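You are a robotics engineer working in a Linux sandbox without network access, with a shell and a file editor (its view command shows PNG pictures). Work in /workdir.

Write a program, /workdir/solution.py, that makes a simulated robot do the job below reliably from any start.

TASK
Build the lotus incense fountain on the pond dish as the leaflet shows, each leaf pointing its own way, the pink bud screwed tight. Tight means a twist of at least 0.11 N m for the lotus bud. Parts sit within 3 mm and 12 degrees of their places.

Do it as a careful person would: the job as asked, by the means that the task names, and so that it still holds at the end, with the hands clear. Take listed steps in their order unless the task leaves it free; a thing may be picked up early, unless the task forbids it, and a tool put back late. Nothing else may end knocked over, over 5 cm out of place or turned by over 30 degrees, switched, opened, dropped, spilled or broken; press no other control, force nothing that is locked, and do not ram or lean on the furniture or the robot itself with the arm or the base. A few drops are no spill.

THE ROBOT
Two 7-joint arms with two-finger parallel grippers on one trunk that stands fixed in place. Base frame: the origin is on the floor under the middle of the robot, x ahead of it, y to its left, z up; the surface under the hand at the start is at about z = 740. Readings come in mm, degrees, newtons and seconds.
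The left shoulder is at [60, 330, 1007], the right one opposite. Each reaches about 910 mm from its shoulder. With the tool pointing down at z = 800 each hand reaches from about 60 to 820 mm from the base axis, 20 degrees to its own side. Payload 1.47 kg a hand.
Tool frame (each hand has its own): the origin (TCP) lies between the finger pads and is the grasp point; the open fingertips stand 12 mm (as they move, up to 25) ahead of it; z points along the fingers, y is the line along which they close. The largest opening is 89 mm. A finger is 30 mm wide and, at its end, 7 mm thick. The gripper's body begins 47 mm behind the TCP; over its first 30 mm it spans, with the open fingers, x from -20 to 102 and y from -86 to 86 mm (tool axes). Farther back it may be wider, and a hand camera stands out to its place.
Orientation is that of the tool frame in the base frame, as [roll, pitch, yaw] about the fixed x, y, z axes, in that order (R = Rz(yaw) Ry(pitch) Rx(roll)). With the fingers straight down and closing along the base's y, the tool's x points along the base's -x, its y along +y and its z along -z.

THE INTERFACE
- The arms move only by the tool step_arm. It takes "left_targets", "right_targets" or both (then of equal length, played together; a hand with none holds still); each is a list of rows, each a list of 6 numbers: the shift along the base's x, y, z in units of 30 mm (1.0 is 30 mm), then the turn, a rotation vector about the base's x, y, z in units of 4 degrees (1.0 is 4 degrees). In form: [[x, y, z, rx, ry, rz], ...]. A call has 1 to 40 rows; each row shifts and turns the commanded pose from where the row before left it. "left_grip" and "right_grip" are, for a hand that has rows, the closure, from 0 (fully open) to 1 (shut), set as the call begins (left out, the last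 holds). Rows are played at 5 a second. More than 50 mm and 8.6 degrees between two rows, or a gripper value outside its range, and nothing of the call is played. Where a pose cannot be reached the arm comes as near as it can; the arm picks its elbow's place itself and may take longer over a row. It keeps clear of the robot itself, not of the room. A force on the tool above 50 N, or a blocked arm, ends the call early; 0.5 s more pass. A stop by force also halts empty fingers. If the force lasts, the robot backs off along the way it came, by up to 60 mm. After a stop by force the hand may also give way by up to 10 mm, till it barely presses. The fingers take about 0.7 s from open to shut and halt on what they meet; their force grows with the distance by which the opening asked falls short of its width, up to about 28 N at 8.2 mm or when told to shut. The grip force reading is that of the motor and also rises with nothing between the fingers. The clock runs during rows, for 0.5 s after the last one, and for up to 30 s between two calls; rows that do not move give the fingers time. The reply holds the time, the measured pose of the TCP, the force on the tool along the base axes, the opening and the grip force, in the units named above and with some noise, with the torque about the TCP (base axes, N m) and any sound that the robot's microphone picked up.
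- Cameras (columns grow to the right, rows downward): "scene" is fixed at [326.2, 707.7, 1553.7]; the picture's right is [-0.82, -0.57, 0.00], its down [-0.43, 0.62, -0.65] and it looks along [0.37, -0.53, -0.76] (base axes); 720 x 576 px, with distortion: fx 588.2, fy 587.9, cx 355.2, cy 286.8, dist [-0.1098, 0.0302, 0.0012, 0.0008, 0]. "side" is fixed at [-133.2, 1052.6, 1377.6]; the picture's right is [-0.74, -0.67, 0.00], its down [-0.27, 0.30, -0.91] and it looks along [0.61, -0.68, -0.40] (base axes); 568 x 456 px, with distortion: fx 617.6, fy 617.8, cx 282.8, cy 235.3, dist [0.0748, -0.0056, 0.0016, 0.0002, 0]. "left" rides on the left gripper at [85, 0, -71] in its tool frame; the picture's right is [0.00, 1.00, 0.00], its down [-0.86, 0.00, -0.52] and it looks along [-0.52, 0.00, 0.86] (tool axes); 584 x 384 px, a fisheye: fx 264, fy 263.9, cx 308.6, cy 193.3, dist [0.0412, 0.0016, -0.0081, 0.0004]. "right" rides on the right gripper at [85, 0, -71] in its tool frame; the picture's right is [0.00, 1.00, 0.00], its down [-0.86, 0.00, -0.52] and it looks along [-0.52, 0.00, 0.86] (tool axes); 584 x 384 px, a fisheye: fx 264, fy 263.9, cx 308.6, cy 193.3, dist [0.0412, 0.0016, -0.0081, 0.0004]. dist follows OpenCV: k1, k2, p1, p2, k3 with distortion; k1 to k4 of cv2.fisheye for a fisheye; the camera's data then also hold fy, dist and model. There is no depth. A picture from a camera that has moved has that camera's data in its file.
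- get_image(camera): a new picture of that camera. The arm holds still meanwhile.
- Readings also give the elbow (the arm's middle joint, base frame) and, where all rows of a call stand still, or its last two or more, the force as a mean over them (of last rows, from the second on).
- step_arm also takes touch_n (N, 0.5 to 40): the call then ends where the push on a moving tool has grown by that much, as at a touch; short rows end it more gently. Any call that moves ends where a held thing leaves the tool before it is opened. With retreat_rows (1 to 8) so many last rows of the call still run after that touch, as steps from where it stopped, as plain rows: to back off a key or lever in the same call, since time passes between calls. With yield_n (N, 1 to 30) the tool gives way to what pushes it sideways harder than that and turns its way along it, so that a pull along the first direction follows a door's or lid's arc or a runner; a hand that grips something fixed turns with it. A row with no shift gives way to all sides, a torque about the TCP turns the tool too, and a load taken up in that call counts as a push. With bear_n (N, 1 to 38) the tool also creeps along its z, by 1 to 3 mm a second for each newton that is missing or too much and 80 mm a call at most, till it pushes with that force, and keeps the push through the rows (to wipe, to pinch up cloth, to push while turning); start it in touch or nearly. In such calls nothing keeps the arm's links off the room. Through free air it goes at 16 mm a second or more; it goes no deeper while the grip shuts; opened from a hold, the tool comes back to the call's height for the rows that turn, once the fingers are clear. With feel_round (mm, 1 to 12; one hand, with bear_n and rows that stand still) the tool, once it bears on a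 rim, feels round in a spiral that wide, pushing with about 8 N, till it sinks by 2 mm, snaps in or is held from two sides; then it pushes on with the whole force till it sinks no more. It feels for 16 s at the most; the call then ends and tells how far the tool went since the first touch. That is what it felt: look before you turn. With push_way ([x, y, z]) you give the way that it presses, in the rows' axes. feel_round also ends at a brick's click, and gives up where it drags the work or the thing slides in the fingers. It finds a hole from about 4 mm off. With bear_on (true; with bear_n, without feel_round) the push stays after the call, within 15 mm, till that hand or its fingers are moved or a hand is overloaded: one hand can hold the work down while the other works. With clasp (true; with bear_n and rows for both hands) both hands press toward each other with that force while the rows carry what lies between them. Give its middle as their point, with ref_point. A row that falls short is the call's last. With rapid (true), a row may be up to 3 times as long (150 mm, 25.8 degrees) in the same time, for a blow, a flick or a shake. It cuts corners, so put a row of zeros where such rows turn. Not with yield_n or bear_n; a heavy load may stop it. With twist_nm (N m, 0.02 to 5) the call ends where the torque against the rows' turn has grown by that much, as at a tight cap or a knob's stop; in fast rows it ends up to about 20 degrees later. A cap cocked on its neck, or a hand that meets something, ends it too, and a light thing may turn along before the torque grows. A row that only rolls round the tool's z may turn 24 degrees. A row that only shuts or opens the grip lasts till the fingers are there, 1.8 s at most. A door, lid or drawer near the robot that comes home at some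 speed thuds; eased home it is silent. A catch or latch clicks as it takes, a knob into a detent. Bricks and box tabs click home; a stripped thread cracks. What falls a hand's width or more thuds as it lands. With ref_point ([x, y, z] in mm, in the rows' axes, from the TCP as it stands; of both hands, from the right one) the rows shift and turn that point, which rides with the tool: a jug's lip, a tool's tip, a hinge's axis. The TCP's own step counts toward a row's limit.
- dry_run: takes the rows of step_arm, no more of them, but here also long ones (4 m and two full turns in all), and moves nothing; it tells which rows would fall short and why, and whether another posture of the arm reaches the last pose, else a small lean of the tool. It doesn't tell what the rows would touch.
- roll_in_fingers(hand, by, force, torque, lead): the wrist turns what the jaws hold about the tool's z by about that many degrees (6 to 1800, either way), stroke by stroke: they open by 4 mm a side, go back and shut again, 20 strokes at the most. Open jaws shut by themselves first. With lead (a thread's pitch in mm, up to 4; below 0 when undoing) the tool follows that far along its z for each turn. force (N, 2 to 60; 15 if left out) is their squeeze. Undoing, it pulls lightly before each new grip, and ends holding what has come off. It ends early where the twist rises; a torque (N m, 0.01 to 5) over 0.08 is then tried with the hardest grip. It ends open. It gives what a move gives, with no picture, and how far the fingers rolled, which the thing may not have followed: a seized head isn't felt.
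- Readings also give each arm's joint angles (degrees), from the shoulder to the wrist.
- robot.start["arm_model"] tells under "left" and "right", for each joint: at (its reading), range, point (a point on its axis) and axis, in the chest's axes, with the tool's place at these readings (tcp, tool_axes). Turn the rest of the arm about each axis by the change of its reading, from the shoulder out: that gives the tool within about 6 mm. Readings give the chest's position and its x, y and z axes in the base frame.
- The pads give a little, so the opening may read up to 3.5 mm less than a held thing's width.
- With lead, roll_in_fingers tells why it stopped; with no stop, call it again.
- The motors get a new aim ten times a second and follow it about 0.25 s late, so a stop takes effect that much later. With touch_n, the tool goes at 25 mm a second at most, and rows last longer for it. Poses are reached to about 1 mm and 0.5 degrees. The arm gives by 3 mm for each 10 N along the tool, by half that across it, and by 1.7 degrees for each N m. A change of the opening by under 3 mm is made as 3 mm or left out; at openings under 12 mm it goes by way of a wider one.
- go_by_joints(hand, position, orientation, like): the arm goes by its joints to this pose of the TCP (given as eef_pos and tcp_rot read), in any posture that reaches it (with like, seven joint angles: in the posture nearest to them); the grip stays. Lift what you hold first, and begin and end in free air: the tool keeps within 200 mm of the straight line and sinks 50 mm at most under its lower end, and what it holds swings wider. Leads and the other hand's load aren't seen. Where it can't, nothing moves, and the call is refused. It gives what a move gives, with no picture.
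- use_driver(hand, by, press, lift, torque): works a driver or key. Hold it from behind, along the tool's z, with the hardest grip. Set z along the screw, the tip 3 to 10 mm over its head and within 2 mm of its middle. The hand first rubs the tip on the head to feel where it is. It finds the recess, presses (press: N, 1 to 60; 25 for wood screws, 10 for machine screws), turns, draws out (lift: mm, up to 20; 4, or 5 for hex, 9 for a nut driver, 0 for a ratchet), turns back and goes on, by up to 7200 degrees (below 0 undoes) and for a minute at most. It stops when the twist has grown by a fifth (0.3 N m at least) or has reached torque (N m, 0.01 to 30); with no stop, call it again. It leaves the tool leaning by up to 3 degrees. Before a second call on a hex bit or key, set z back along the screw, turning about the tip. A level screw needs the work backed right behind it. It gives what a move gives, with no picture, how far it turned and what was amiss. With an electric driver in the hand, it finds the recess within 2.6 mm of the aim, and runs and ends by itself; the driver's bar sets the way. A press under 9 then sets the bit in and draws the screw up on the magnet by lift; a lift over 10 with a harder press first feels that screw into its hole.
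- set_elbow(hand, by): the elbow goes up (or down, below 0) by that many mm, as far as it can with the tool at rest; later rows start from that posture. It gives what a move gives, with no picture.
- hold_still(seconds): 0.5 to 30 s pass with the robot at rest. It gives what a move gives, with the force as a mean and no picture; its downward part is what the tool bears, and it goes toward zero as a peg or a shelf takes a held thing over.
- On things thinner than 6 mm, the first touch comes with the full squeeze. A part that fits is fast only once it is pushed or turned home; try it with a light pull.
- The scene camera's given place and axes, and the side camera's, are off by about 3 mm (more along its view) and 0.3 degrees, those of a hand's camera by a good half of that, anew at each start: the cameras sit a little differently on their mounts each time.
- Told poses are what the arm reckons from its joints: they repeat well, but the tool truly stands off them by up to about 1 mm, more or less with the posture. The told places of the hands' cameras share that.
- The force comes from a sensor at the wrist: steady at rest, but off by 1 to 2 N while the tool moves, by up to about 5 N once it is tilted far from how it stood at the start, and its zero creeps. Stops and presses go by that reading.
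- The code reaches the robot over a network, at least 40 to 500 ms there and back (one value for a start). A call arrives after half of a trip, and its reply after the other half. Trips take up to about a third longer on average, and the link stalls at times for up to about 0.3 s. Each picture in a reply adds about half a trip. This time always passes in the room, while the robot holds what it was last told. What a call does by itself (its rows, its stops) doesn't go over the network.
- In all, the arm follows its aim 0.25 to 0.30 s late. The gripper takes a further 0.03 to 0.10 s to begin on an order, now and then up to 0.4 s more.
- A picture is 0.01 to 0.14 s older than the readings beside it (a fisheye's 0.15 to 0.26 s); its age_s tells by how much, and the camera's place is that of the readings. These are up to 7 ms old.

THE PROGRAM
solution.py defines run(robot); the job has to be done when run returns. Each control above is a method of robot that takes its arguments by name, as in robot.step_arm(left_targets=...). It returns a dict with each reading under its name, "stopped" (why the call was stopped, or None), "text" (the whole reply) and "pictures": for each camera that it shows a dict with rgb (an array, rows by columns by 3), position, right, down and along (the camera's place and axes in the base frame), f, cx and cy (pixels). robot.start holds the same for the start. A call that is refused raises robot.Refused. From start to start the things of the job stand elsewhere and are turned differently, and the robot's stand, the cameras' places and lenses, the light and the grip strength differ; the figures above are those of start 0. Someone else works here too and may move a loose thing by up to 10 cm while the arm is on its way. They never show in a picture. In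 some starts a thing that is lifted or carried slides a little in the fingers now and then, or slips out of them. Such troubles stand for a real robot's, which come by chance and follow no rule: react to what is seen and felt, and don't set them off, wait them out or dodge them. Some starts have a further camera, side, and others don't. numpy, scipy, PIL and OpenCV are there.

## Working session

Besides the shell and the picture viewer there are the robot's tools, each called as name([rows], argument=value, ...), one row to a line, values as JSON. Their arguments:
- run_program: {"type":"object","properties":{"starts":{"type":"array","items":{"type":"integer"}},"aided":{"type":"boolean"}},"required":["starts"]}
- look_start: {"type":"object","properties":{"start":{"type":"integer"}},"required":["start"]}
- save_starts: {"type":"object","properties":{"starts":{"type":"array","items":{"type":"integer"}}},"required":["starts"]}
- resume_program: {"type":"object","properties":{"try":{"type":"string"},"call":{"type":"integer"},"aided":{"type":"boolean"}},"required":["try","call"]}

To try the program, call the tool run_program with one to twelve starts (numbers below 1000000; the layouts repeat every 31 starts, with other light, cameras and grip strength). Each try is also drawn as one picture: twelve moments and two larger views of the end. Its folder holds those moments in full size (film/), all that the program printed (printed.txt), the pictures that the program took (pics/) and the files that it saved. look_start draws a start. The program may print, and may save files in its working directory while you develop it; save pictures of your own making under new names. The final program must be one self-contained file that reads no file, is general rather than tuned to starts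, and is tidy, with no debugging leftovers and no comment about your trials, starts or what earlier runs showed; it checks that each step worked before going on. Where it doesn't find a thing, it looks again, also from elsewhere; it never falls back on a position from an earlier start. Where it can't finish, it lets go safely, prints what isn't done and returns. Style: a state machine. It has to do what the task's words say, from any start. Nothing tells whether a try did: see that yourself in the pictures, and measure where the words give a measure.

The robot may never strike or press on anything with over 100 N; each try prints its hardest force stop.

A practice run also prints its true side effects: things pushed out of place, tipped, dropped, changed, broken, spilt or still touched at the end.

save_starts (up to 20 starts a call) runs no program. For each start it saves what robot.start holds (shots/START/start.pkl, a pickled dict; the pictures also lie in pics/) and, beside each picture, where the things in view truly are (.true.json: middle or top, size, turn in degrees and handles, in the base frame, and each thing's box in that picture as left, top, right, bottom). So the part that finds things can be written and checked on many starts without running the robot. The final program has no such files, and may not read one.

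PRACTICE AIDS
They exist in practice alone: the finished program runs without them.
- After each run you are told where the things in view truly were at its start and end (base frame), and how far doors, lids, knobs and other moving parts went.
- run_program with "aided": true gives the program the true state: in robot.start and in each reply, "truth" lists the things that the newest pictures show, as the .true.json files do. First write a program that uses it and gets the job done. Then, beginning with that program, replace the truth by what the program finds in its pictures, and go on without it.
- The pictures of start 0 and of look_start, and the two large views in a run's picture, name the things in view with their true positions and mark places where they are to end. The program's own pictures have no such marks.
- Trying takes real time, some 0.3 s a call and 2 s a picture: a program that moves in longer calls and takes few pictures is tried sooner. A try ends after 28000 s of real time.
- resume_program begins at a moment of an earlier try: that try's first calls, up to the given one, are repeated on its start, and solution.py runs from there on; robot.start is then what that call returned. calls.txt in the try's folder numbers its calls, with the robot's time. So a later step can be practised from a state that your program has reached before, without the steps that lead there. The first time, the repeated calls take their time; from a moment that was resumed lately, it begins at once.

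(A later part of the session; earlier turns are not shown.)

```bash
cd /workdir && cat src/44_shapes.py src/46_parts.py src/50_room.py
```

```text
# ---------------------------------------------------------------- the shapes of the kit
# A part's frame has its origin in the middle of its underside, on the axis of its hole, and z up.

def finger_shape(view, pose):
    inner, tip = view.gap / 2 + 0.88, fingertip(view.gap) - 0.3
    lines = [((11, inner, tip), (-11, inner, tip), (0, -1, 1), 12),
             ((-16.2, inner, tip - 4), (-16.2, inner, tip - 30), (-1, -1, 0), 14),
             ((14.4, inner + 2, tip - 0.8), (14.4, inner + 5, tip - 0.8), (1, 0, 1), 6),
             ((15, inner + 6.8, tip - 3), (15, inner + 6.8, tip - 9), (1, 1, 0), 6)]
    return [curve_edges(view, pose, np.linspace(a, b, count) * mirror, np.multiply(outward, mirror), dark)
            for a, b, outward, count in lines for mirror in ((1, 1, 1), (1, -1, 1))]


def camera_mount(views):
    """How a hand's camera really sits, from where its pictures show the fingers."""
    def place(x, view):
        return view.camera @ Pose(x[:3], turn(x[3:])).inverse @ view.camera.inverse @ view.tool
    fit = fit_shape(views, place, finger_shape, [1.3, 1.3, 2.5, 0.15, 0.15, 0.15], past_fingers=False)
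    return Pose(fit.x[:3], turn(fit.x[3:]))


def lathe(profile, centre=(0.0, 0.0)):
    return np.vstack([circle(radius, z, 64, centre) for radius, z in profile])


def balls(*spheres):
    """Points on spheres (x, y, z, radius), which together span one convex solid."""
    k = np.arange(150)
    z = 1 - (2 * k + 1) / 150
    surface = np.c_[np.sqrt(1 - z * z) * np.cos(2.39996 * k), np.sqrt(1 - z * z) * np.sin(2.39996 * k), z]
    return np.vstack([np.array(sphere[:3]) + sphere[3] * surface for sphere in spheres])


class Solids:
    """A shape made of convex solids (points, hue), lowest first; calling it gives its outline in a view."""

    def __init__(self, *solids):
        self.solids = solids
        self.points = np.vstack([cloud for cloud, _ in solids])

    def __call__(self, view, pose):
        outline = []
        for i, (cloud, hue) in enumerate(self.solids):
            edges = solid_edges(view, pose, cloud, hue)
            for k, (other, other_hue) in enumerate(self.solids):
                if (k > i or k < i and other_hue is hue) and len(edges.points):
                    edges = keep(edges, ~view.covers(pose(other), view.project(pose(edges.points)), -0.2))
            outline.append(edges)
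        return outline


class Leaf:
    """A scalloped blade that points along x, with an upright hub that has a square hole."""

    def __init__(self, radius, middle, hue):
        a = np.linspace(-np.pi, np.pi, 132, endpoint=False) + np.pi / 132
        r = radius * (1 + 0.236 * np.exp(-(a / 0.3) ** 2) - 0.037 * np.abs(np.sin(5.5 * a)))
        self.rim = np.c_[middle + r * np.cos(a), r * np.sin(a), np.full(132, 6.2)]
        self.outward = unit(self.rim - (middle, 0, 6.2))
        self.hub = lathe([(10.4, 7), (10.4, 26.5), (9.9, 27)])
        self.crown = circle(10.4, 26.7)
        side = np.linspace((3.82, -2.5, 27), (3.82, 2.5, 27), 5)
        self.hole = [side @ turn(Z * angle) for angle in (0, 90, 180, 270)]
        self.hue = hue
        self.points = np.vstack([self.rim, self.hub, circle(0.6 * radius, centre=(middle, 0))])

    def __call__(self, view, pose):
        sight = unit(pose.inverse(view.camera.p) - 27 * Z)
        rim = curve_edges(view, pose, self.rim, self.outward, self.hue, 1.0)
        crown = curve_edges(view, pose, self.crown, self.crown * (1, 1, 0), None)
        hub = solid_edges(view, pose, self.hub, None)
        outline = [keep(rim, ~view.covers(pose(self.hub), view.project(pose(rim.points)))),
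                   keep(hub, hub.points[:, 2] > 10), keep(crown, self.crown[:, :2] @ sight[:2] > 1)]
        if sight[2] > 0.5:
            outline += [curve_edges(view, pose, side, side * (1, 1, 0), None) for side in self.hole]
        return outline


def bead_shape(hue):
    body = Solids((lathe([(10.7, 0), (12.1, 4), (12.3, 8.5), (12.1, 13), (10.7, 16.8)]), hue))

    def outline(view, pose):
        edges = body(view, pose)
        sight = unit(pose.inverse(view.camera.p) - 8.5 * Z)
        if abs(sight[2]) > 0.1:
            end = 16.8 * (sight[2] > 0)
            brim = curve_edges(view, pose, circle(10.7, end, 32), circle(1, 0, 32), None)
            edges.append(keep(brim, brim.points[:, :2] @ sight[:2] > 2))
        return edges
    outline.points = body.points
    return outline


def frog_shape():
    rump, neck, mirror = (-9.7, 0, 31.1, 5.4), (5.3, 0, 37.7, 6.2), (1, -1, 1)
    body = balls(rump, (0, 0, 34.2, 8.4), neck)
    head = balls(neck, (7.8, 4, 43.9, 1.1), (7.8, -4, 43.9, 1.1), (14.4, 0, 42.2, 2.5))
    leg = balls(rump, (-2.7, 11.2, 33.3, 2.5), (-8.4, 9.5, 28, 3.1), (-4.6, 15.8, 26, 1))
    return Solids((lathe([(16.4, 0), (16.4, 24)]), dark), *[(c, lime) for c in (body, head, leg, leg * mirror)])


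def bud_shape():
    return Solids((lathe([(10.9, 0), (14.3, 5.4), (14.7, 17.8), (9.6, 30), (1.2, 37.9)]), pink_or_lime))


# The dish's frame lies on the table under the rod; the leaflet's view from above has x up.
DISH_RADIUS, DISH_FLOOR, DISH_RIM = 91.5, 16.0, 28.0
RING_SEAT, RING_TOP = (-46.0, -30.0), 22.0
ROD_SHOULDER, ROD_TOP = 160.0, 177.0
BOWL = [Solids((lathe([(89.5, 22.5), (90.4, 24.7), (89.5, 27), (87.3, 27.9)]), teal)),
        Solids((lathe([(22.4, DISH_FLOOR), (22.4, RING_TOP)], RING_SEAT), not_teal)),
        Solids((lathe([(14.8, DISH_FLOOR), (13.2, 30)]), not_teal))]
ROD = Solids((np.vstack([lattice((-3.2, -2.4, 130), (3.2, 2.4, 158.5)), lattice((-2.4, -3.2, 130), (2.4, 3.2, 158.5)),
                         circle(2.83, 161)]), brass),
             (lathe([(2.83, ROD_SHOULDER), (2.83, 175.4), (1.95, ROD_TOP)]), brass))


def dish_shape(view, pose):
    outline = [edges for solid in BOWL for edges in solid(view, pose)]
    inward = -circle(1)
    facing = inward @ (pose.inverse(view.camera.p) - (*RING_SEAT, 0)) > 18.8
    for height, visible in ((DISH_FLOOR, facing), (RING_TOP, ~facing)):
        outline.append(keep(curve_edges(view, pose, circle(18.8, height, 48, RING_SEAT), inward, not_teal), visible))
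    return outline


def rod_shape(lowest):
    """The rod's outline above this height."""
    return lambda view, pose: [keep(edges, edges.points[:, 2] > max(lowest, 131)) for edges in ROD(view, pose)]


# ---------------------------------------------------------------- the parts, in the leaflet's order

# `tool` is the tool's pose in the part's frame; a grip that `mounts` leaves room for the rod to pass the hand.
Grip = namedtuple("Grip", "tool centre width mounts cost")
BUD_WIDTH = 29.2
AZIMUTHS = [Pose.upright((0, 0, 0), yaw) for yaw in range(0, 360, 10)]


def pinch(R, width, height, across, depth, mounts=True, cost=0.0):
    """Holds the axis' point at `height` between the pads, `across` toward the camera, `depth` from the tips."""
    return Grip(Pose(height * Z - R @ (across, 0, fingertip(width) - depth), R), height * Z, width, mounts, cost)


def end_grips(length):
    return [pinch(turn(X * roll) @ TOOL_DOWN, length, length / 2, across, 6, False, 2)
            for roll in (-90, 90) for across in (-7, 7)]


def bead_grips(near_top):
    return [pinch(attitude(0, 38), 24.5, 8.5, 9.8, 2.8), pinch(attitude(0, 0), 24.5, 8.5, 0, 5, near_top, 1),
            pinch(attitude(0, 45), 24.5, 8.5, -3, 2, True, 3),
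            *[pinch(attitude(0, lean), 24.5, 8.5, 0, 7, False, 1) for lean in (-90, 90)], *end_grips(17)]


def leaf_grips(near_top):
    return [pinch(attitude(0, 38), 20.8, 20, 8, 6.3), pinch(attitude(0, 18), 20.8, 20, 5, 7, near_top, 0.5),
            pinch(attitude(0, 0), 20.8, 20, 0, 9, near_top, 0.5), pinch(attitude(0, -30), 20.8, 20, -7, 6, near_top, 1.5)]


def frog_grips():
    return [pinch(attitude(0, lean), 32.8, 19, across, depth, True, abs(lean - 10) / 60)
            for lean, across, depth in ((0, 0, 6), (18, 7, 4), (38, 10, 4), (-18, -7, 4), (-38, -10, 4))]


def bud_grips():
    leans = ((0, 0, 7.5, 0), (30, 7, 6, 0.3), (38, -4, 5, 0), (50, -3, 5, 0.3), (65, -3, 5, 0.8), (78, -2, 6, 1.2),
             (90, -2, 7, 1.5), (-50, 3, 5, 0.5), (-65, 3, 5, 0.8), (-78, 2, 6, 1.2), (-90, 2, 7, 1.5))
    return ([pinch(attitude(0, lean), BUD_WIDTH, 11.5, across, depth, True, cost) for lean, across, depth, cost in leans]
            + [pinch(attitude(0, lean), BUD_WIDTH, 12, lean / 20, 5, False, 1) for lean in (-130, -112, 112, 130, 145)]
            + end_grips(38))


class Part:
    """A part of the kit: how it looks, lies and is gripped, where it belongs, and where it was last seen."""

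    def __init__(self, name, shape, hue, patch, seat, yaw, grips, rolls=()):
        self.name, self.shape, self.hue, self.grips = name, shape, hue, grips
        self.middle, self.radius = np.array(patch[:3], float), patch[3]
        self.keyed = yaw is not None
        self.seat = Pose.upright(seat, yaw or 0.0)
        self.on_rod = not self.seat.p[:2].any()
        self.entry = (ROD_TOP if self.on_rod else RING_TOP) - seat[2]
        self.height = shape.points[:, 2].max()
        self.likeness = 0.58 if isinstance(shape, Leaf) else 0.5
        self.rests = [np.eye(3)] + [turn(Y * 90) @ turn(Z * roll) for roll in rolls]
        self.place, self.missing_from, self.maybe_on_dish = None, [], False

    def variants(self, pose):
        """The poses that are as good as this one."""
        return [pose] if self.keyed else [pose @ azimuth for azimuth in AZIMUTHS]

    def poses_at(self, place, step, first=0):
        """The ways in which the part can rest at this place, turned in steps of so many degrees."""
        axes = [turn(Z * yaw) @ R for R in self.rests
                for yaw in (range(first, 360, step) if self.keyed or R[2, 2] < 0.5 else [0])]
        return [Pose(place - (*R[:2] @ self.middle, (self.shape.points @ R[2]).min()), R) for R in axes]


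def kit():
    def bead(name, hue, level):
        return Part(name, bead_shape(hue), hue, (0, 0, 9, 12), (0, 0, level), None, bead_grips(level > 115), [0])

    def leaf(name, hue, radius, middle, level, yaw):
        return Part(name, Leaf(radius, middle, hue), hue, (middle, 0, 8, radius), (0, 0, level), yaw,
                    leaf_grips(level > 115))

    return [Part("frog", frog_shape(), lime, (0, 0, 33, 12), (*RING_SEAT, DISH_FLOOR), 180, frog_grips()),
            bead("red bead", red, 30), leaf("green leaf", green, 48.45, 26.06, 47, 90),
            bead("black bead", black, 74), leaf("yellow leaf", yellow, 40.43, 21.74, 91, 0),
            bead("blue bead", blue, 118), leaf("white leaf", white, 33.0, 17.91, 135, -90),
            Part("bud", bud_shape(), pink, (0, 0, 17, 14), (0, 0, 162), None, bud_grips(), [0])]


def sliding(pose, pivot=(0, 0, 0)):
    """Placement for fit_shape: a shift, and a turn about the upright through the pivot."""
    return lambda x, view: pose.turned(Z * x[3], pose(pivot)).shifted(x[:3])


def best_fit(views, part, guesses, rise=0.5):
    """Fits the part from each guess, which may be off by `rise` in height, and returns the best fit."""
    rough = [fit_shape(views, sliding(guess, part.middle), part.shape, (2.5, 2.5, rise, 8), (10,)) for guess in guesses]
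    return max((fit_shape(views, sliding(fit.pose, part.middle), part.shape, (1.5, 1.5, rise, 4))
                for fit in sorted(rough, key=support_of)[-3:]), key=support_of)


def recognise(view, part, place):
    """The best fit of the part, lying in any way, to the patch that was sighted over the place."""
    patch, fits = place + part.middle[2] * Z, []
    for first in (0, 10):
        slant = (view.camera.p - patch) / (view.camera.p - patch)[2] - Z
        guesses = part.poses_at(np.r_[patch[:2], place[2]], 20, first)
        fits.append(best_fit([view], part, [g.shifted(slant * (g(part.middle) - patch)[2]) for g in guesses]))
        patch = fits[-1].pose(part.middle)
    return max(fits, key=support_of)


# ---------------------------------------------------------------- the table from above

CELL = 2.5
GRID = np.moveaxis(np.mgrid[100:1250:CELL, -950:1000:CELL], 0, -1)
MARGINS = (3.0, 8.0, 16.0, 30.0)
WALL_HEIGHT = 2000.0
LEAFLET_HEIGHT = 275.0


def cell_of(points):
    index = np.rint((np.asarray(points)[..., :2] - GRID[0, 0]) / CELL).astype(int)
    return np.clip(index[..., 0], 0, GRID.shape[0] - 1), np.clip(index[..., 1], 0, GRID.shape[1] - 1)


def disc_kernel(radius):
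    size = 2 * int(round(radius / CELL)) + 1
    return cv2.getStructuringElement(cv2.MORPH_ELLIPSE, (size, size))


def blurred(picture, kernel):
    return cv2.filter2D(picture, -1, kernel / kernel.sum())


def hue_picture(view, hue):
    colours = log_colour(cv2.GaussianBlur(view.rgb, (0, 0), 0.7)) - view.wood
    return hue(*np.moveaxis(colours, -1, 0)).astype(np.float32)


def patch_sizes(mask):
    """For each pixel of the mask, the number of pixels in the patch that it belongs to."""
    _, labels, stats, _ = cv2.connectedComponentsWithStats(mask.astype(np.uint8))
    return stats[labels, cv2.CC_STAT_AREA] * mask


def patch_spans(mask):
    """For each pixel in or beside the mask, how many pixels its patch is across."""
    _, labels, stats, _ = cv2.connectedComponentsWithStats(mask.astype(np.uint8))
    spans = stats[:, [cv2.CC_STAT_WIDTH, cv2.CC_STAT_HEIGHT]].max(1)
    return cv2.dilate(np.float32(spans[labels] * mask), np.ones((3, 3)))


def sighting(views, hue, radius, level, where):
    """The cell at which the views best show a patch of this hue and size, or None.

    A view speaks against a place only if it shows bare ground there: it may be blocked.
    """
    inner = disc_kernel(0.85 * radius).astype(np.float32)
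    ring = disc_kernel(1.25 * radius + 16).astype(np.float32)
    cv2.circle(ring, (len(ring) // 2,) * 2, int((1.25 * radius + 6) / CELL), 0, -1)
    total, weights = np.zeros(GRID.shape[:2]), np.full(GRID.shape[:2], 0.2)
    plane = np.dstack([GRID, np.broadcast_to(level, GRID.shape[:2])])
    for view in views:
        uv, seen = view.project(plane), view.sees(plane)
        scale = view.focal[0] / norm(plane - view.camera.p)
        picture = hue_picture(view, hue)
        compact = view.sample(uv, patch_spans(picture > 0.4)) < scale * (3 * radius + 30)
        share, bare = view.sample(uv, picture) * seen, view.sample(uv, hue_picture(view, ground)) * seen
        match = blurred(share * compact, inner) - 1.5 * blurred(share, ring)
        weight = np.minimum(scale, 1.0) * blurred(np.maximum(share * compact, bare), inner) ** 2
        total += weight * np.maximum(match, 0) * ramp(blurred(bare, ring), -0.2, 0.5)
        weights += weight
    score = total / weights * where
    return np.unravel_index(score.argmax(), score.shape) if score.max() > 0.14 else None


def carve(views):
    """Height of whatever stands on the table: a place is empty where a view sees wood through it."""
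    wood = [cv2.morphologyEx(hue_picture(v, wooden), cv2.MORPH_CLOSE, np.ones((3, 3))) for v in views]
    wood = [np.float32(patch_sizes(cv2.morphologyEx(w, cv2.MORPH_OPEN, np.ones((5, 5))) > 0.5) > 4000) for w in wood]
    coarse = GRID[::2, ::2]
    heights = np.full(coarse.shape[:2], WALL_HEIGHT, np.float32)
    for height in (90, 60, 45, 30, 20, 10, 0):
        plane = np.dstack([coarse, np.full(coarse.shape[:2], TABLE + height)])
        for view, picture in zip(views, wood):
            uv = view.project(plane)
            heights[view.shows(uv) & (view.sample(uv, picture) > 0.5)] = height
    return cv2.resize(cv2.medianBlur(heights, 3), GRID.shape[1::-1], interpolation=cv2.INTER_NEAREST)


def map_surroundings(heights):
    """The heights of the things on the table and of the walls, and where the table top is bare."""
    sizes = patch_sizes(heights == 0)
    bare = sizes == sizes.max()
    x, y = GRID[..., 0], GRID[..., 1]
    bare_before = np.maximum.accumulate(np.where(bare, x, -np.inf), axis=0)
    leaning_card = np.minimum(15 + 1.8 * (x - bare_before), LEAFLET_HEIGHT)
    heights = np.where(np.isfinite(bare_before), np.minimum(heights, leaning_card), 0)
    heights[(x > np.percentile(x[bare], 99.8)) | (y < np.percentile(y[bare], 0.2))] = WALL_HEIGHT
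    return heights.astype(np.float32), bare


def stamp(heights, centre, radius, height, hollow=0.0):
    """Puts an upright cylinder or ring on a height map."""
    distance = norm(GRID - centre[:2])
    covered = (distance <= radius) & (distance >= hollow)
    heights[covered] = np.maximum(heights[covered], height)


class Room:
    """What an arm has to keep clear of: a height map, and balls (x, y, z, radius)."""

    def __init__(self, heights, balls):
        grown = [cv2.dilate(heights, disc_kernel(margin)) for margin in MARGINS]
        self.floors = [TABLE + g + 0.6 * margin * (g > 0) for g, margin in zip(grown, MARGINS)]
        wider = cv2.dilate(grown[-1], disc_kernel(22))
        widest = cv2.dilate(wider, disc_kernel(15))
        self.link_floor = TABLE + np.maximum.reduce([grown[-1] + LINK_RADIUS, wider + 50, widest + 25])
        self.balls = balls

    def crowding(self, points):
        """For each set of points, 0 if it has plenty of room, more if less, and infinite if it collides."""
        cells = cell_of(points)
        tight = np.array([(points[..., 2] < floor[cells]).any(-1) for floor in self.floors])
        cost = np.where(tight[0], np.inf, np.array([3.0, 1.2, 0.4]) @ tight[1:])
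        return np.where(self.meets_balls(points[:, ::7], 30), np.inf, cost)

    def meets_balls(self, points, radius):
        return (norm(points[:, :, None] - self.balls[:, :3]) < self.balls[:, 3] + radius).any((1, 2))

    def links_collide(self, links):
        return (links[..., 2] < self.link_floor[cell_of(links)]).any(-1) | self.meets_balls(links, LINK_RADIUS + 20)

    def rate(self, chain, poses, shape):
        """Postures for the tool poses and their costs; `shape` holds the hand's points in the tool frame."""
        q, cost = chain.inverse(poses)
        good = np.flatnonzero(np.isfinite(cost))
        if len(good):
            cost[good] += self.crowding(np.array([poses[i](shape) for i in good]))
            links = chain.links(q[good])
            cost[good] += np.where(self.links_collide(links), np.inf, 4 * self.meets_balls(links, LINK_RADIUS + 110))
        return q, cost

    def rate_swing(self, chain, start, end, shape):
        """Cost of going from one posture straight to another."""
        q = np.linspace(start, end, int(np.abs((end - start) * (3, 3, 2, 2, 1, 1, 0.5)).max() / 3) + 4)[1:-1]
        p, R, _, _ = chain.forward(q)
        if self.links_collide(chain.links(q)).any():
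            return np.inf
        return self.crowding(shape @ R.transpose(0, 2, 1) + p[:, None]).max()


def raised(chain, pose, height):
    """The tool pose lifted to this height, and drawn toward the shoulder if the arm needs that."""
    inward = unit((chain.shoulder - pose.p) * (1, 1, 0))
    poses = [pose.shifted(Z * max(height - pose.p[2], 0) + inward * d) for d in range(0, 161, 20)]
    q, strain = chain.inverse(poses)
    best = int(np.argmin(strain + 0.5 * np.arange(len(poses))))
    return [(poses[best], q[best])] if np.isfinite(strain[best]) else []


def routes(room, arm, goal, joints, shape):
    """Clear ways to the goal, best first, each a list of (tool pose, posture)."""
    ways = [[]]
    for height in (870.0, 990.0, 1060.0):
        up, over = raised(arm.chain, arm.pose, height), raised(arm.chain, goal, height)
        ways += [up, over, up + over]
    folded = np.array([arm.joints, joints])
    folded[:, 0] = [arm.joints[0] + arm.joints[2], joints[0]]
    folded[:, 1:6] = (-15, 0, 120, 0, 70)
    p, R, _, _ = arm.chain.forward(folded)
    ways.append(up + [(Pose(*pose), q) for *pose, q in zip(p, R, folded)] + over)
    rated = []
    for way in ways:
        way = way + [(goal, joints)]
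        stops = [arm.joints] + [q for _, q in way]
        cost = max(room.rate_swing(arm.chain, a, b, shape) for a, b in zip(stops, stops[1:]))
        if np.isfinite(cost):
            rated.append((cost + 0.25 * len(way) + np.abs(np.diff(stops, axis=0)).sum() / 1000, way))
    return [way for _, way in sorted(rated, key=lambda pair: pair[0])]


def viewpoint(target, heading, lean, elevation, distance):
    """Tool pose from which the hand's camera sees the target from this elevation and distance."""
    R = attitude(heading, lean)
    sight = turn(Z * heading) @ turn(Y * elevation) @ X
    return Pose(target - distance * sight - R @ CAMERA.p, R)
```

```bash
cd /workdir && cat src/70_bench.py src/40_kin.py; cat dev/trace.py mk.sh lg.sh
```

```text
# ---------------------------------------------------------------- the workplace

Plan = namedtuple("Plan", "cost arm grip stopover")


class Bench:
    """What is known of the table, and the ways to move about over it and look at things."""

    def __init__(self, robot):
        self.robot = robot
        self.arms = [Arm(robot, "left"), Arm(robot, "right")]
        self.loose, self.mounted = kit(), []
        self.dish, self.capped = None, False
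        self.in_reach = np.minimum(*[norm(GRID - arm.chain.shoulder[:2]) for arm in self.arms]) < 920
        self.heights = self.tabletop = None
        self.carved = np.full(GRID.shape[:2], WALL_HEIGHT, np.float32)
        self.chance, self.unrest = np.random.default_rng(0), 0.0

    def vary(self, costs):
        """After a setback the costs are shaken, so that the next attempt goes another way."""
        return costs + self.unrest * self.chance.random(np.shape(costs))

    def chart(self, views):
        """Updates the height map and the rough places of the loose parts."""
        self.carved = np.minimum(self.carved, carve(views))
        self.heights, bare = map_surroundings(self.carved)
        self.tabletop = self.in_reach & (cv2.morphologyEx(np.uint8(bare), cv2.MORPH_CLOSE, disc_kernel(70)) > 0)
        for part in self.loose:
            place = self.sight(views, part)
            if place is not None:
                part.place = place

    def sight_dish(self, views):
        """Takes the dish's rough place from the views, if they show it."""
        cell = sighting(views, teal, 88, TABLE + 18, self.in_reach)
        if cell is not None and (self.dish is None or norm(GRID[cell] - self.dish.p[:2]) > 20):
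            self.dish = Pose(np.r_[GRID[cell], TABLE])
        return cell is not None

    def sight(self, views, part, where=True):
        """The point under the part, as far as the views show it."""
        floor = self.floor()
        where = where & np.where(floor > 0, part.maybe_on_dish, self.tabletop)
        for place in part.missing_from:
            where &= norm(GRID - place[:2]) > 25
        cell = sighting(views, part.hue, part.radius, TABLE + floor + part.middle[2], where)
        return None if cell is None else np.r_[GRID[cell], TABLE + floor[cell]]

    def floor(self):
        """Height map of what a part can come to rest on: the dish's floor and the mounted leaves."""
        heights = np.zeros(GRID.shape[:2], np.float32)
        if self.dish is not None:
            stamp(heights, self.dish.p, DISH_RADIUS, DISH_FLOOR)
        for part in self.mounted:
            if isinstance(part.shape, Leaf):
                stamp(heights, (self.dish @ part.seat)(part.middle + 5 * X), part.radius + 6, part.seat.p[2] + 8)
        return heights

    def fountain_shape(self, view, pose):
        """The outline of the dish with the frog and the leaves that are on it."""
        return dish_shape(view, pose) + [edges._replace(points=part.seat(edges.points))
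                                         for part in self.mounted if part.keyed
                                         for edges in part.shape(view, pose @ part.seat)]

    def on_rod(self, pose):
        return norm((pose.p - self.dish.p)[:2]) < 9

    def rise(self, pose):
        """How far a part has to go straight up from this pose to be free."""
        return TABLE + ROD_TOP + 25 - pose.p[2] if self.on_rod(pose) else HOVER

    def room(self, arm, without=None, at_rod=False, others_parked=True):
        """What this arm has to keep clear of, leaving out one part and, for work on it, the rod."""
        heights = self.heights.copy()
        placed = [part for part in self.loose if part.place is not None]
        for part in placed:
            heights[norm(GRID - part.place[:2]) < 1.25 * part.radius + 22] = 0
        if self.dish is not None:
            heights = np.where(norm(GRID - self.dish.p[:2]) < DISH_RADIUS + 30, self.floor(), heights)
            stamp(heights, self.dish.p, DISH_RADIUS, DISH_RIM - 2, DISH_RADIUS - 9)
            if not at_rod:
                stamp(heights, self.dish.p, 14, ROD_TOP + 30 * self.capped)
            for part in self.mounted:
                if not part.on_rod:
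                    stamp(heights, self.dish(part.seat.p), part.radius + 5, part.seat.p[2] + part.height)
        for part in placed:
            if part is not without:
                stamp(heights, part.place, 1.2 * part.radius + 5, part.place[2] - TABLE + part.height)
        columns = [(*a.chain.shoulder - Z * drop, 65) for a in self.arms for drop in (0, 100, 200)]
        columns += [(0, 0, height, 50) for height in range(800, 1500, 80)]
        others = [a.balls(a.home_joints if others_parked else a.joints) for a in self.arms if a is not arm]
        return Room(heights, np.vstack([columns] + others))

    def travel(self, arm, goal, load=None, hold=None):
        """Moves the hand through free air, with the part that it holds."""
        joints, _ = arm.chain.inverse([goal])
        shape = hand_points(arm.gap)
        if load is not None:
            shape = np.vstack([shape, hold(load.shape.points[::5])])
        for attempt in range(3):
            ways = routes(self.room(arm, load, others_parked=False), arm, goal, joints[0], shape)
            if len(ways) > attempt:
                with suppress(self.robot.Refused):
                    if any(arm.swing(pose, posture) for pose, posture in ways[attempt]):
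                        raise Setback("the arm was stopped on its way")
                    return
        raise Setback("the arm finds no clear way")

    def park(self, arm):
        if norm(arm.pose.p - arm.home.p) > 10 or norm(turn_vector(arm.pose.R.T @ arm.home.R)) > 5:
            self.travel(arm, arm.home)

    def park_all(self):
        for arm in sorted(self.arms, key=lambda a: -a.pose.p[2]):
            self.park(arm)

    def overview(self):
        self.park_all()
        fixed = [name for name in self.robot.start["pictures"] if name not in ("left", "right")]
        return ([arm.look() for arm in self.arms]
                + [View(self.robot.get_image(camera=name)["pictures"][name]) for name in fixed])

    def clear_for(self, arm):
        for other in self.arms:
            if other is not arm:
                self.park(other)
        return arm

    def nearest_arm(self, point):
        return self.clear_for(min(self.arms, key=lambda arm: norm(arm.chain.shoulder - point)))

    def sweep(self, first):
        """Yields pictures of the whole table from nearby, beginning round the given point."""
        unseen = self.tabletop | (self.floor() > 0)
        while unseen.any():
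            target = np.r_[GRID[unseen][norm(GRID[unseen] - first[:2]).argmin()], TABLE]
            unseen &= norm(GRID - target[:2]) > 210
            with suppress(Setback):
                yield self.observe(self.nearest_arm(target), target, 260, 50)

    def observe(self, arm, target, distance, elevation, unlike=()):
        """A picture of the target from about that far and high, and not from where the `unlike` ones were taken."""
        options = [(h, lean, e, d) for h in range(0, 360, 15) for e in (elevation, elevation - 15, elevation + 15)
                   for lean in (55 - e, 75 - e) for d in (distance, distance + 45)]
        poses = [viewpoint(target, *option) for option in options]
        _, costs = self.room(arm).rate(arm.chain, poses, hand_points(arm.gap))
        for i, (h, _, e, d) in enumerate(options):
            costs[i] += abs(e - elevation) / 30 + (d - distance) / 60
            for view in unlike:
                costs[i] += 4 * ramp(abs(wrap(2 * (h - bearing(target - view.camera.p)))), 150, 0)
        best = np.argmin(self.vary(costs))
        if not np.isfinite(costs[best]):
            raise Setback("no camera gets near enough")
        self.travel(arm, poses[best])
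        return arm.look()

    def rate_lift(self, arm, room, tools, gap, rise):
        """Postures and costs for the hand to come straight down to each of the tool poses."""
        shape = hand_points(gap)
        costs, joints = np.full(len(tools), np.inf), np.zeros((len(tools), 7))
        level = [i for i, tool in enumerate(tools) if abs(tool.R[2, 1]) < 0.12 and tool(shape)[:, 2].min() > TABLE + 1.8]
        if level:
            q_low, low = room.rate(arm.chain, [tools[i] for i in level], shape)
            joints[level], high = room.rate(arm.chain, [tools[i].shifted(Z * rise) for i in level], shape)
            costs[level] = np.where(np.abs(q_low - joints[level]).max(1) < 70, low + 0.5 * high, np.inf)
        return joints, costs

    def plan(self, part, pose):
        """How to take the part so that it can be mounted, or else set down where that is possible."""
        def rate(pose):
            threaded = self.on_rod(pose)
            costs = np.full((len(self.arms), len(part.grips), len(AZIMUTHS)), np.inf)
            for a, g in np.ndindex(costs.shape[:2]):
                grip = part.grips[g]
                if grip.mounts or not threaded:
                    tools = [pose @ azimuth @ grip.tool for azimuth in AZIMUTHS]
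                    _, costs[a, g] = self.rate_lift(self.arms[a], rooms[a, threaded], tools,
                                                    grip.width + SPARE_GAP, self.rise(pose))
            return costs

        def cheapest(taking, leaving, stopover=None):
            leaving = leaving if part.keyed else leaving.min(-1, keepdims=True)
            costs = self.vary(taking + leaving + np.array([[grip.cost] for grip in part.grips]))
            a, g, k = np.unravel_index(costs.argmin(), costs.shape)
            grip = part.grips[g]
            return Plan(costs.min(), self.arms[a], grip._replace(tool=AZIMUTHS[k] @ grip.tool), stopover)

        rooms = {(a, threaded): self.room(arm, part, threaded)
                 for a, arm in enumerate(self.arms) for threaded in (False, True)}
        here, seat = rate(pose), rate(self.dish @ part.seat)
        best = cheapest(here, seat)
        for spot in self.free_spots(rooms[0, False]):
            for stopover in part.poses_at(spot, 30) if best.cost > 10 else []:
                there = rate(stopover)
                first = cheapest(here, there, stopover)
                cost = (6 + first.cost + min(cheapest(there, seat).cost, 100)
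                        + rooms[0, False].crowding(stopover(part.shape.points)[None] + Z)[0])
                if cost < best.cost:
                    best = first._replace(cost=cost)
        if not np.isfinite(best.cost):
            raise Setback(f"no hand can take the {part.name} where it lies")
        return best

    def plan_strokes(self, part):
        """The arm, and the tool's axes at the start of a stroke, for screwing the part on from above."""
        options = []
        for arm in self.arms:
            room = self.room(arm, part, at_rod=True)
            for lean in (0, -6, 6, -10, 10, -14, 14, -20, 20, -28, 28):
                tools = [self.dish @ part.seat @ azimuth @ Pose(20 * Z, attitude(0, lean)) for azimuth in AZIMUTHS]
                joints, costs = self.rate_lift(arm, room, tools, 42, 50)
                for k, tool in enumerate(tools):
                    stroke = k - np.arange(STROKE // 10 + 1)
                    if np.isfinite(costs[stroke]).all() and np.abs(np.diff(joints[stroke], axis=0)).max() < 30:
                        options.append((self.vary(costs[stroke].max() + abs(lean) / 6), arm, tool.R))
        if not options:
            raise Setback(f"no hand can turn the {part.name}")
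        return min(options, key=lambda option: option[0])[1:]

    def free_spots(self, room):
        """The roomiest places on the table that both arms reach well."""
        space = cv2.distanceTransform(np.uint8(room.floors[0] == TABLE), cv2.DIST_L2, 5) * CELL
        reach = np.maximum(*[norm(GRID - arm.chain.shoulder[:2]) for arm in self.arms])
        merit = np.minimum(space, 130) - 0.3 * np.abs(reach - 520)
        merit[(space < 40) | (cv2.erode(np.uint8(self.tabletop), disc_kernel(90)) == 0)] = -np.inf
        spots = []
        while len(spots) < 4 and np.isfinite(merit.max()):
            spot = GRID[np.unravel_index(merit.argmax(), merit.shape)]
            spots.append(np.r_[spot, TABLE])
            merit[norm(GRID - spot) < 110] = -np.inf
        return spots


# ---------------------------------------------------------------- the robot's body

FULL_GAP = 89.0
LINK_RADIUS = 62.0
CAMERA = Pose((85.3, -0.2, -70.76), turn(-Y * 31.13) @ turn(Z * 90))


def fingertip(gap):
    """How far the fingertips stand ahead of the TCP at this opening."""
    return math.sqrt(55.0 ** 2 - (gap / 2 - 8.9) ** 2) - 30.5


def knuckle(gap):
    """The outermost point (y, z) of a finger's linkage."""
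    return 56 + 0.35 * gap, fingertip(gap) - 62 - 0.2 * gap


def link_blocks(gap):
    """Corners, in the tool frame, of two convex blocks that hold the fingers' linkages."""
    tip, inner = fingertip(gap), gap / 2
    outline = [(inner + 2, tip - 38), (inner + 20, tip - 34), knuckle(gap), (50, -85), (13, -60)]
    return [np.array([(x, side * y, z) for x in (-15.0, 15.0) for y, z in outline]) for side in (-1, 1)]


def lattice(low, high, spacing=13.0):
    """Points on the surface of a box."""
    axes = [np.linspace(a, b, int(math.ceil(abs(b - a) / spacing)) + 1) for a, b in zip(low, high)]
    points = np.stack(np.meshgrid(*axes, indexing="ij"), -1).reshape(-1, 3)
    return points[(np.isclose(points, low) | np.isclose(points, high)).any(1)]


def hand_points(gap):
    """Points on the surface of the hand and its camera, in the tool frame."""
    tip, inner = fingertip(gap), gap / 2
    link = np.linspace((0, inner + 18, tip - 36), (0, *knuckle(gap)), 6)
    finger = np.vstack([lattice((-14.5, inner, tip - 12), (14.5, inner + 7, tip - 0.7), 8),
                        lattice((-15, inner, tip - 38), (15, inner + 12, tip - 12)),
                        link - 9 * X, link + 9 * X])
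    return np.vstack([finger, finger * (1, -1, 1),
                      lattice((-26, -52, -90), (26, 52, -50)), lattice((-36, -50, -160), (36, 50, -100), 16),
                      lattice((-54, -16, -117), (-40, 16, -80)), np.linspace((45, 0, -115), (78, 0, -95), 4),
                      CAMERA(lattice((-14, -14, -26), (14, 14, 0)))])


class Chain:
    """Kinematics of one arm, for many poses at once; angles in degrees."""

    def __init__(self, start, side):
        model = start["arm_model"][side]
        chest = Pose(start["chest position"], np.array(start["chest axes"], float).T)
        self.zero = np.array(model["at"], float)
        self.low, self.high = np.array(model["range"], float).T
        self.points, self.axes = chest(model["point"]), unit(np.array(model["axis"]) @ chest.R.T)
        self.tool = chest @ Pose(model["tcp"], np.array(model["tool_axes"], float).T)
        self.shoulder = self.points[0]

    def forward(self, q):
        """Tool positions, tool axes, and each joint's point and axis."""
        R, shift = np.tile(np.eye(3), (len(q), 1, 1)), np.zeros((len(q), 3))
        points, axes = [], []
        for point, axis, angle in zip(self.points, self.axes, np.radians(q - self.zero).T):
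            points.append(R @ point + shift)
            axes.append(R @ axis)
            K = np.cross(np.eye(3), axis)
            R = R @ (np.eye(3) + np.sin(angle)[:, None, None] * K + (1 - np.cos(angle))[:, None, None] * (K @ K))
            shift = points[-1] - R @ point
        return R @ self.tool.p + shift, R @ self.tool.R, np.stack(points, 1), np.stack(axes, 1)

    def first_guess(self, p, R):
        wrist = p - 247 * R[:, :, 2] - self.shoulder
        q = np.tile([0.0, 15, 0, 95, 0, 70, 0], (len(p), 1))
        q[:, 0] = np.degrees(np.arctan2(wrist[:, 1], wrist[:, 0])) * np.sign(self.axes[0, 2])
        _, now, _, axes = self.forward(q)
        x, z, z_now = R[:, :, 0], R[:, :, 2], now[:, :, 2]
        x = x - (z + z_now) * ((x * z_now).sum(1) / (1 + (z * z_now).sum(1)))[:, None]
        q[:, 6] = np.degrees(np.arctan2((np.cross(now[:, :, 0], x) * axes[:, 6]).sum(1), (now[:, :, 0] * x).sum(1)))
        return q

    def inverse(self, poses):
        """Elbow-up postures for the tool poses, and how awkward each is (infinite if out of reach)."""
        p, R = np.array([t.p for t in poses]), np.array([t.R for t in poses])
        q = self.first_guess(p, R)
        miss = np.ones(len(p))
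        for _ in range(25):
            busy = np.flatnonzero(miss > 3e-4)
            if len(busy) == 0:
                break
            at, facing, points, axes = self.forward(q[busy])
            error = np.c_[(p[busy] - at) / 300, Rotation.from_matrix(R[busy] @ facing.transpose(0, 2, 1)).as_rotvec()]
            J = np.concatenate([np.cross(axes, at[:, None] - points) / 300, axes], 2)
            J[:, 2] = 0
            step = np.degrees(J @ np.linalg.solve(J.transpose(0, 2, 1) @ J + 1e-3 * np.eye(6), error[..., None]))[..., 0]
            q[busy] += step * np.minimum(1, 20 / (np.abs(step).max(1, keepdims=True) + 1e-9))
            q[:, 3], q[:, 6] = np.maximum(q[:, 3], 32), wrap(q[:, 6])
            miss[busy] = norm(error)
        spare = np.minimum(q - self.low, self.high - q).min(1)
        strain = (3 * ramp(q[:, 3], 62, 32) ** 2 + 2 * ramp(q[:, 3], 140, 170) + 2 * ramp(spare, 45, 15)
                  + 2 * ramp(np.abs(q[:, 4]), 55, 130) + ramp(q[:, 5], 15, -10) + ramp(q[:, 5], 110, 150))
        return q, np.where((miss < 2e-3) & (spare > 15), strain, np.inf)

    def links(self, q):
        """Centres of balls of LINK_RADIUS that hold the wrist, the forearm and the elbow."""
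        p, R, points, axes = self.forward(q)
        wrist, elbow = points[:, 5], points[:, 3]
        back = axes[:, 4] * np.sign(((elbow - wrist) * axes[:, 4]).sum(1))[:, None]
        housings = [place + side * reach for side in (-1, 1) for place, reach in
                    ((elbow, 75 * axes[:, 3]), (wrist + 30 * back, 35 * axes[:, 5]))]
        return np.stack([p - 205 * R[:, :, 2], p - 255 * R[:, :, 2], *housings]
                        + [wrist + d * back for d in range(0, 341, 48)], 1)





# ================= development trace (not part of the final program)
import pickle as _pk, traceback as _tb
np.set_printoptions(suppress=True,precision=2,linewidth=200)
_L=open('log.txt','w',buffering=1);_V=[];_N=[0]
def log(*a): print(*a,file=_L)
def _ps(p): return f'{np.round(p.p,2)} yaw {p.yaw:.1f} tilt {angle_between(p.axis,Z):.1f}'
class _Robot:
    def __init__(s,r): s._r=r;s.start=r.start;s.Refused=r.Refused;s.asm=None
    def __getattr__(s,n):
        f=getattr(s._r,n)
        def g(**k):
            try: r=f(**k)
            except s.Refused as e: log('   REFUSED',n,e,{a:np.round(b,1) if isinstance(b,list) else b for a,b in k.items()},[a.joints for a in s.asm.bench.arms]);raise
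            _N[0]+=1
            side=k.get('hand') or ('left' if 'left_targets' in k else 'right' if 'right_targets' in k else s.asm.arm.side if n=='hold_still' else None)
            if side and side+'_eef_pos' in r:
                o={a:(len(b) if a.endswith('targets') else round(b,2) if isinstance(b,float) else b) for a,b in k.items() if a not in('position','orientation','like','hand')}
                log(f'   #{_N[0]} t{r["time"]:.0f}',n[:4],side[0],*[f'{a.split("_")[-1] if side in a else a}={b}' for a,b in o.items()],'p',r[side+'_eef_pos'],'F',r.get(side+'_mean force',r[side+'_force']),'T',r[side+'_ft_torque'],'gap',r[side+'_finger_gap'],*(['q',np.int_(r[side+'_joint angles'])]+['POSTURE',np.int_(k['like'])]*int(np.abs(np.array(k['like'])-r[side+'_joint angles']).max()>15) if 'like' in k else ['q',np.int_(r[side+'_joint angles'])] if n=='set_elbow' or r['stopped'] else []),('STOP '+str(r['stopped'])[8:].replace('the force on the tool changed by as much as was asked','touch').replace('the torque grew by the amount asked','twist').split(';')[0]) if r['stopped'] else '',*[f'{a}={b}' for a,b in r.items() if a not in _KEYS and 'mean force' not in a and 'joints allow' not in a and 'stopped in' not in a])
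            elif n=='get_image' and k['camera']==s.asm.arm.side and 'truth' in r and s.asm and s.asm.bench.loose:
                w=s.asm.part.name.split()
                for t in r['truth']:
                    if all(x in t['name'] for x in w): log(f'   #{_N[0]} truth',k['camera'],t.get('centre'),t.get('yaw'),t.get('tilt'),t.get('foot_top_z'))
            return r
        return g
_KEYS={'time','stopped','text','pictures','truth','chest position','chest axes'}|{h+'_'+k for h in('left','right') for k in('eef_pos','tcp_rot','force','ft_torque','finger_gap','grip_force','joint angles','elbow')}
_vi=View.__init__
def _init(s,*a,**k):
    _vi(s,*a,**k);s.n=len(_V);_V.append(s)
View.__init__=_init
_fs=fit_shape;_depth=[0]
def fit_shape(views,place,shape,spread,*a,**k):
    f=_fs(views,place,shape,spread,*a,**k)
    import sys;who=sys._getframe(1).f_code.co_name
    if not _depth[0] and who[0]!='<' and who!='best_fit' and sys._getframe(2).f_code.co_name[0]!='<': log('  fit',who,[v.n for v in views],'x',f.x,'sup %.2f'%f.support,_ps(f.pose))
    return f
_rec=recognise
def recognise(views,part,*a,**k):
    _depth[0]+=1;f=_rec(views,part,*a,**k);_depth[0]-=1
    log('  recognise',[views.n],part.name,'sup %.2f'%f.support,_ps(f.pose));return f
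_lo=Assembly.lower
def _lower(s,c,*a):
    r=_lo(s,c,*a)
    if r: log('  lower to %.1f stopped at %.1f'%(c,s.clearance()))
    return r
Assembly.lower=_lower
_sl=Assembly.follow_slide
def _slide(s):
    h=s.hold;_sl(s);c=s.plan.grip.centre
    if s.hold is not h: log('  SLIDE',s.arm.pose.R@(s.hold(c)-h(c)),turn_vector(s.hold.R@h.R.T))
Assembly.follow_slide=_slide
_pl=Bench.plan
def _plan(s,part,*a,**k):
    p=_pl(s,part,*a,**k);log('  plan %.2f'%p.cost,p.arm.side,'lean %.0f'%(angle_between(p.grip.tool.axis,-Z)*-np.sign(p.grip.tool.R[2,0])),p.grip.width,p.stopover and _ps(p.stopover));return p
Bench.plan=_plan
def _plain(o):
    if isinstance(o,Pose): return('P',o.p,o.R)
    if isinstance(o,Arm): return('A',o.side)
    if isinstance(o,Part): return('T',o.name)
    if isinstance(o,Plan): return('L',[_plain(x) for x in o])
    if isinstance(o,Grip): return('G',[_plain(x) for x in o])
    if isinstance(o,View): return('W',{k:_plain(np.uint8(v) if k=='rgb' else v) for k,v in o.__dict__.items()})
    if isinstance(o,list): return('l',[_plain(x) for x in o])
    if isinstance(o,dict): return('d',[(_plain(a),_plain(b)) for a,b in o.items()])
    return('v',o)
def _fancy(t,A):
    k=t[0]
    if k=='P':return Pose(t[1],t[2])
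    if k=='A':return [a for a in A.bench.arms if a.side==t[1]][0]
    if k=='T':return A._parts[t[1]]
    if k=='L':return Plan(*[_fancy(x,A) for x in t[1]])
    if k=='G':return Grip(*[_fancy(x,A) for x in t[1]])
    if k=='W':
        v=View.__new__(View);v.__dict__={a:_fancy(b,A) for a,b in t[1].items()};v.rgb=np.float32(v.rgb);return v
    if k=='l':return[_fancy(x,A) for x in t[1]]
    if k=='d':return{_fancy(a,A):_fancy(b,A) for a,b in t[1]}
    return t[1]
_SN={}
def _snap(A,name):
    import zlib
    d=dict(state=name,asm={k:_plain(v) for k,v in A.__dict__.items() if k not in('robot','bench','_parts','views')},
      bench={k:_plain(v) for k,v in A.bench.__dict__.items() if k not in('robot','arms')},
      arms=[{k:_plain(v) for k,v in a.__dict__.items() if k not in('robot','chain','reply')} for a in A.bench.arms],
      parts={p.name:{k:_plain(getattr(p,k)) for k in('place','missing_from','maybe_on_dish')} for p in A.bench.loose+A.bench.mounted})
    _SN[_N[0]]=zlib.compress(_pk.dumps(d),1)
def _restore(robot,folder,call):
    import zlib
    D=_pk.load(open(folder+'/snaps.pkl','rb'));d=_pk.loads(zlib.decompress(D[call]));robot.start=D['start'];A=Assembly(robot);A._parts={p.name:p for p in A.bench.loose}
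    for o,e in[(A,d['asm']),(A.bench,d['bench'])]+list(zip(A.bench.arms,d['arms']))+[(A._parts[k],v) for k,v in d['parts'].items()]:
        for k,v in e.items(): setattr(o,k,_fancy(v,A))
    _N[0]=call;return A,State[d['state']]
def _wrap(st):
    f=getattr(Assembly,st.name.lower())
    def g(s):
        log(f'== {st.name} {s.part.name if s.bench.loose else ""} (after call {_N[0]}, cpu {time.process_time():.0f})');_snap(s,st.name)
        try: return f(s)
        except Setback as e: log('  SETBACK',e);raise
    setattr(Assembly,st.name.lower(),g)
for _s in State:
    if hasattr(Assembly,_s.name.lower()): _wrap(_s)
RESUME=None;EXPERIMENT=None
def run(robot):
    robot=_Robot(robot)
    try:
        if RESUME:
            A,st=_restore(robot,*RESUME);robot.asm=A
            EXPERIMENT(A) if EXPERIMENT else A.run(st)
        else:
            A=robot.asm=Assembly(robot);A.run()
    except Exception: log(_tb.format_exc());print(_tb.format_exc()[-600:])
    finally:
        _SN['start']=robot.start;_pk.dump(_SN,open('snaps.pkl','wb'))
        _pk.dump([_plain(v) for v in _V],open('views.pkl','wb'))
#!/bin/bash
cd /workdir; cat src/*.py dev/trace.py "$@" > solution.py; python -m py_compile solution.py
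#!/bin/bash
sed -E 's/ +(left|right) joints allow.*//' /workdir/runs/$1_start$2/log.txt | cut -c1-${3:-170}
```

```bash
cd /workdir && ./lg.sh 017 1 220 | grep -n -B14 -A6 "SETBACK" | head -90
```

```text
64-   #50 t102 go_b r p [564.3, -63.1, 865.2] F [0.0, -0.5, -1.4] T [0.08, 0.02, 0.0] gap 33.3 q [ 15  25   0 106  47  55  64] 
65-   #51 truth right [564.0, -59.0, 847.0] -90.0 0 [825.0, 869.0]
66-  fit fit_hold [28] x [-1.92 -0.17  1.51 -2.48 -0.62] sup 0.72 [563.5  -57.84 825.31] yaw 178.6 tilt 0.4
67-  fit fit_hold [28] x [-0.    0.02 -0.    0.   -0.  ] sup 0.60 [563.89 -61.09 825.33] yaw 179.3 tilt 2.8
68-== MOUNT frog (after call 51, cpu 23)
69-   #52 t106 step r targets=10 touch_n=6 p [564.7, -63.0, 816.1] F [0.2, -0.7, -1.2] T [0.1, 0.04, 0.01] gap 33.3 
70-   #53 t108 step r targets=4 p [564.4, -63.9, 805.5] F [0.4, -0.6, -1.0] T [0.06, 0.04, 0.03] gap 33.3 
71-   #54 t110 step r targets=9 touch_n=2.5 p [564.2, -63.6, 796.8] F [0.0, -0.9, 0.1] T [0.1, 0.08, 0.03] gap 33.3 
72-   #55 t111 step r targets=7 touch_n=2.5 p [564.2, -63.6, 796.8] F [0.6, -0.6, -0.3] T [0.11, 0.05, 0.03] gap 33.3 q [ 14  32   2 107  51  49  58] STOP in row 3 (right hand): touch
73-  lower to -5.0 stopped at 1.2
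74-   #56 t113 step r targets=2 grip=0.5 p [564.2, -63.7, 796.7] F [0.47, -0.71, -0.61] T [0.1, 0.07, 0.04] gap 44.5 
75-   #57 t114 step r targets=6 p [563.6, -63.8, 865.7] F [0.3, -0.8, -0.9] T [0.14, 0.05, 0.03] gap 44.5 
76-   #58 t116 step r targets=2 grip=0.0 p [563.9, -63.9, 865.7] F [0.38, -0.66, -0.93] T [0.13, 0.06, 0.03] gap 88.8 
77-== VERIFY frog (after call 58, cpu 23)
78:  SETBACK the arm finds no clear way
79-== RECOVER frog (after call 58, cpu 23)
80-   #59 t118 step r targets=2 grip=0.0 p [563.9, -63.9, 865.7] F [0.36, -0.65, -0.92] T [0.12, 0.04, 0.02] gap 88.8 
81-   #60 t119 step r targets=4 p [563.4, -64.3, 905.5] F [0.2, -0.4, -0.6] T [0.06, 0.04, 0.02] gap 88.8 
82-   #61 t120 step r targets=2 grip=0.0 p [563.3, -64.1, 905.1] F [0.18, -0.42, -0.63] T [0.07, 0.03, 0.02] gap 88.8 
83-== MEASURE_DISH frog (after call 61, cpu 23)
84:  SETBACK the arm finds no clear way
85-== RECOVER frog (after call 61, cpu 23)
86-   #62 t122 step r targets=2 grip=0.0 p [563.3, -64.1, 905.2] F [0.19, -0.44, -0.64] T [0.08, 0.04, 0.01] gap 88.8 
87-   #63 t123 step r targets=4 p [563.7, -63.8, 945.3] F [0.1, -0.7, -0.5] T [0.09, 0.04, 0.01] gap 88.8 
88-   #64 t124 step r targets=2 grip=0.0 p [563.7, -63.7, 945.5] F [0.25, -0.62, -0.77] T [0.11, 0.03, 0.01] gap 88.8 
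89-== MEASURE_DISH frog (after call 64, cpu 24)
90-   #65 t125 go_b r p [563.1, -64.1, 989.5] F [0.5, -0.8, -0.6] T [0.12, 0.08, 0.05] gap 88.8 q [ 14  15   0 100  41  67  76] 
```

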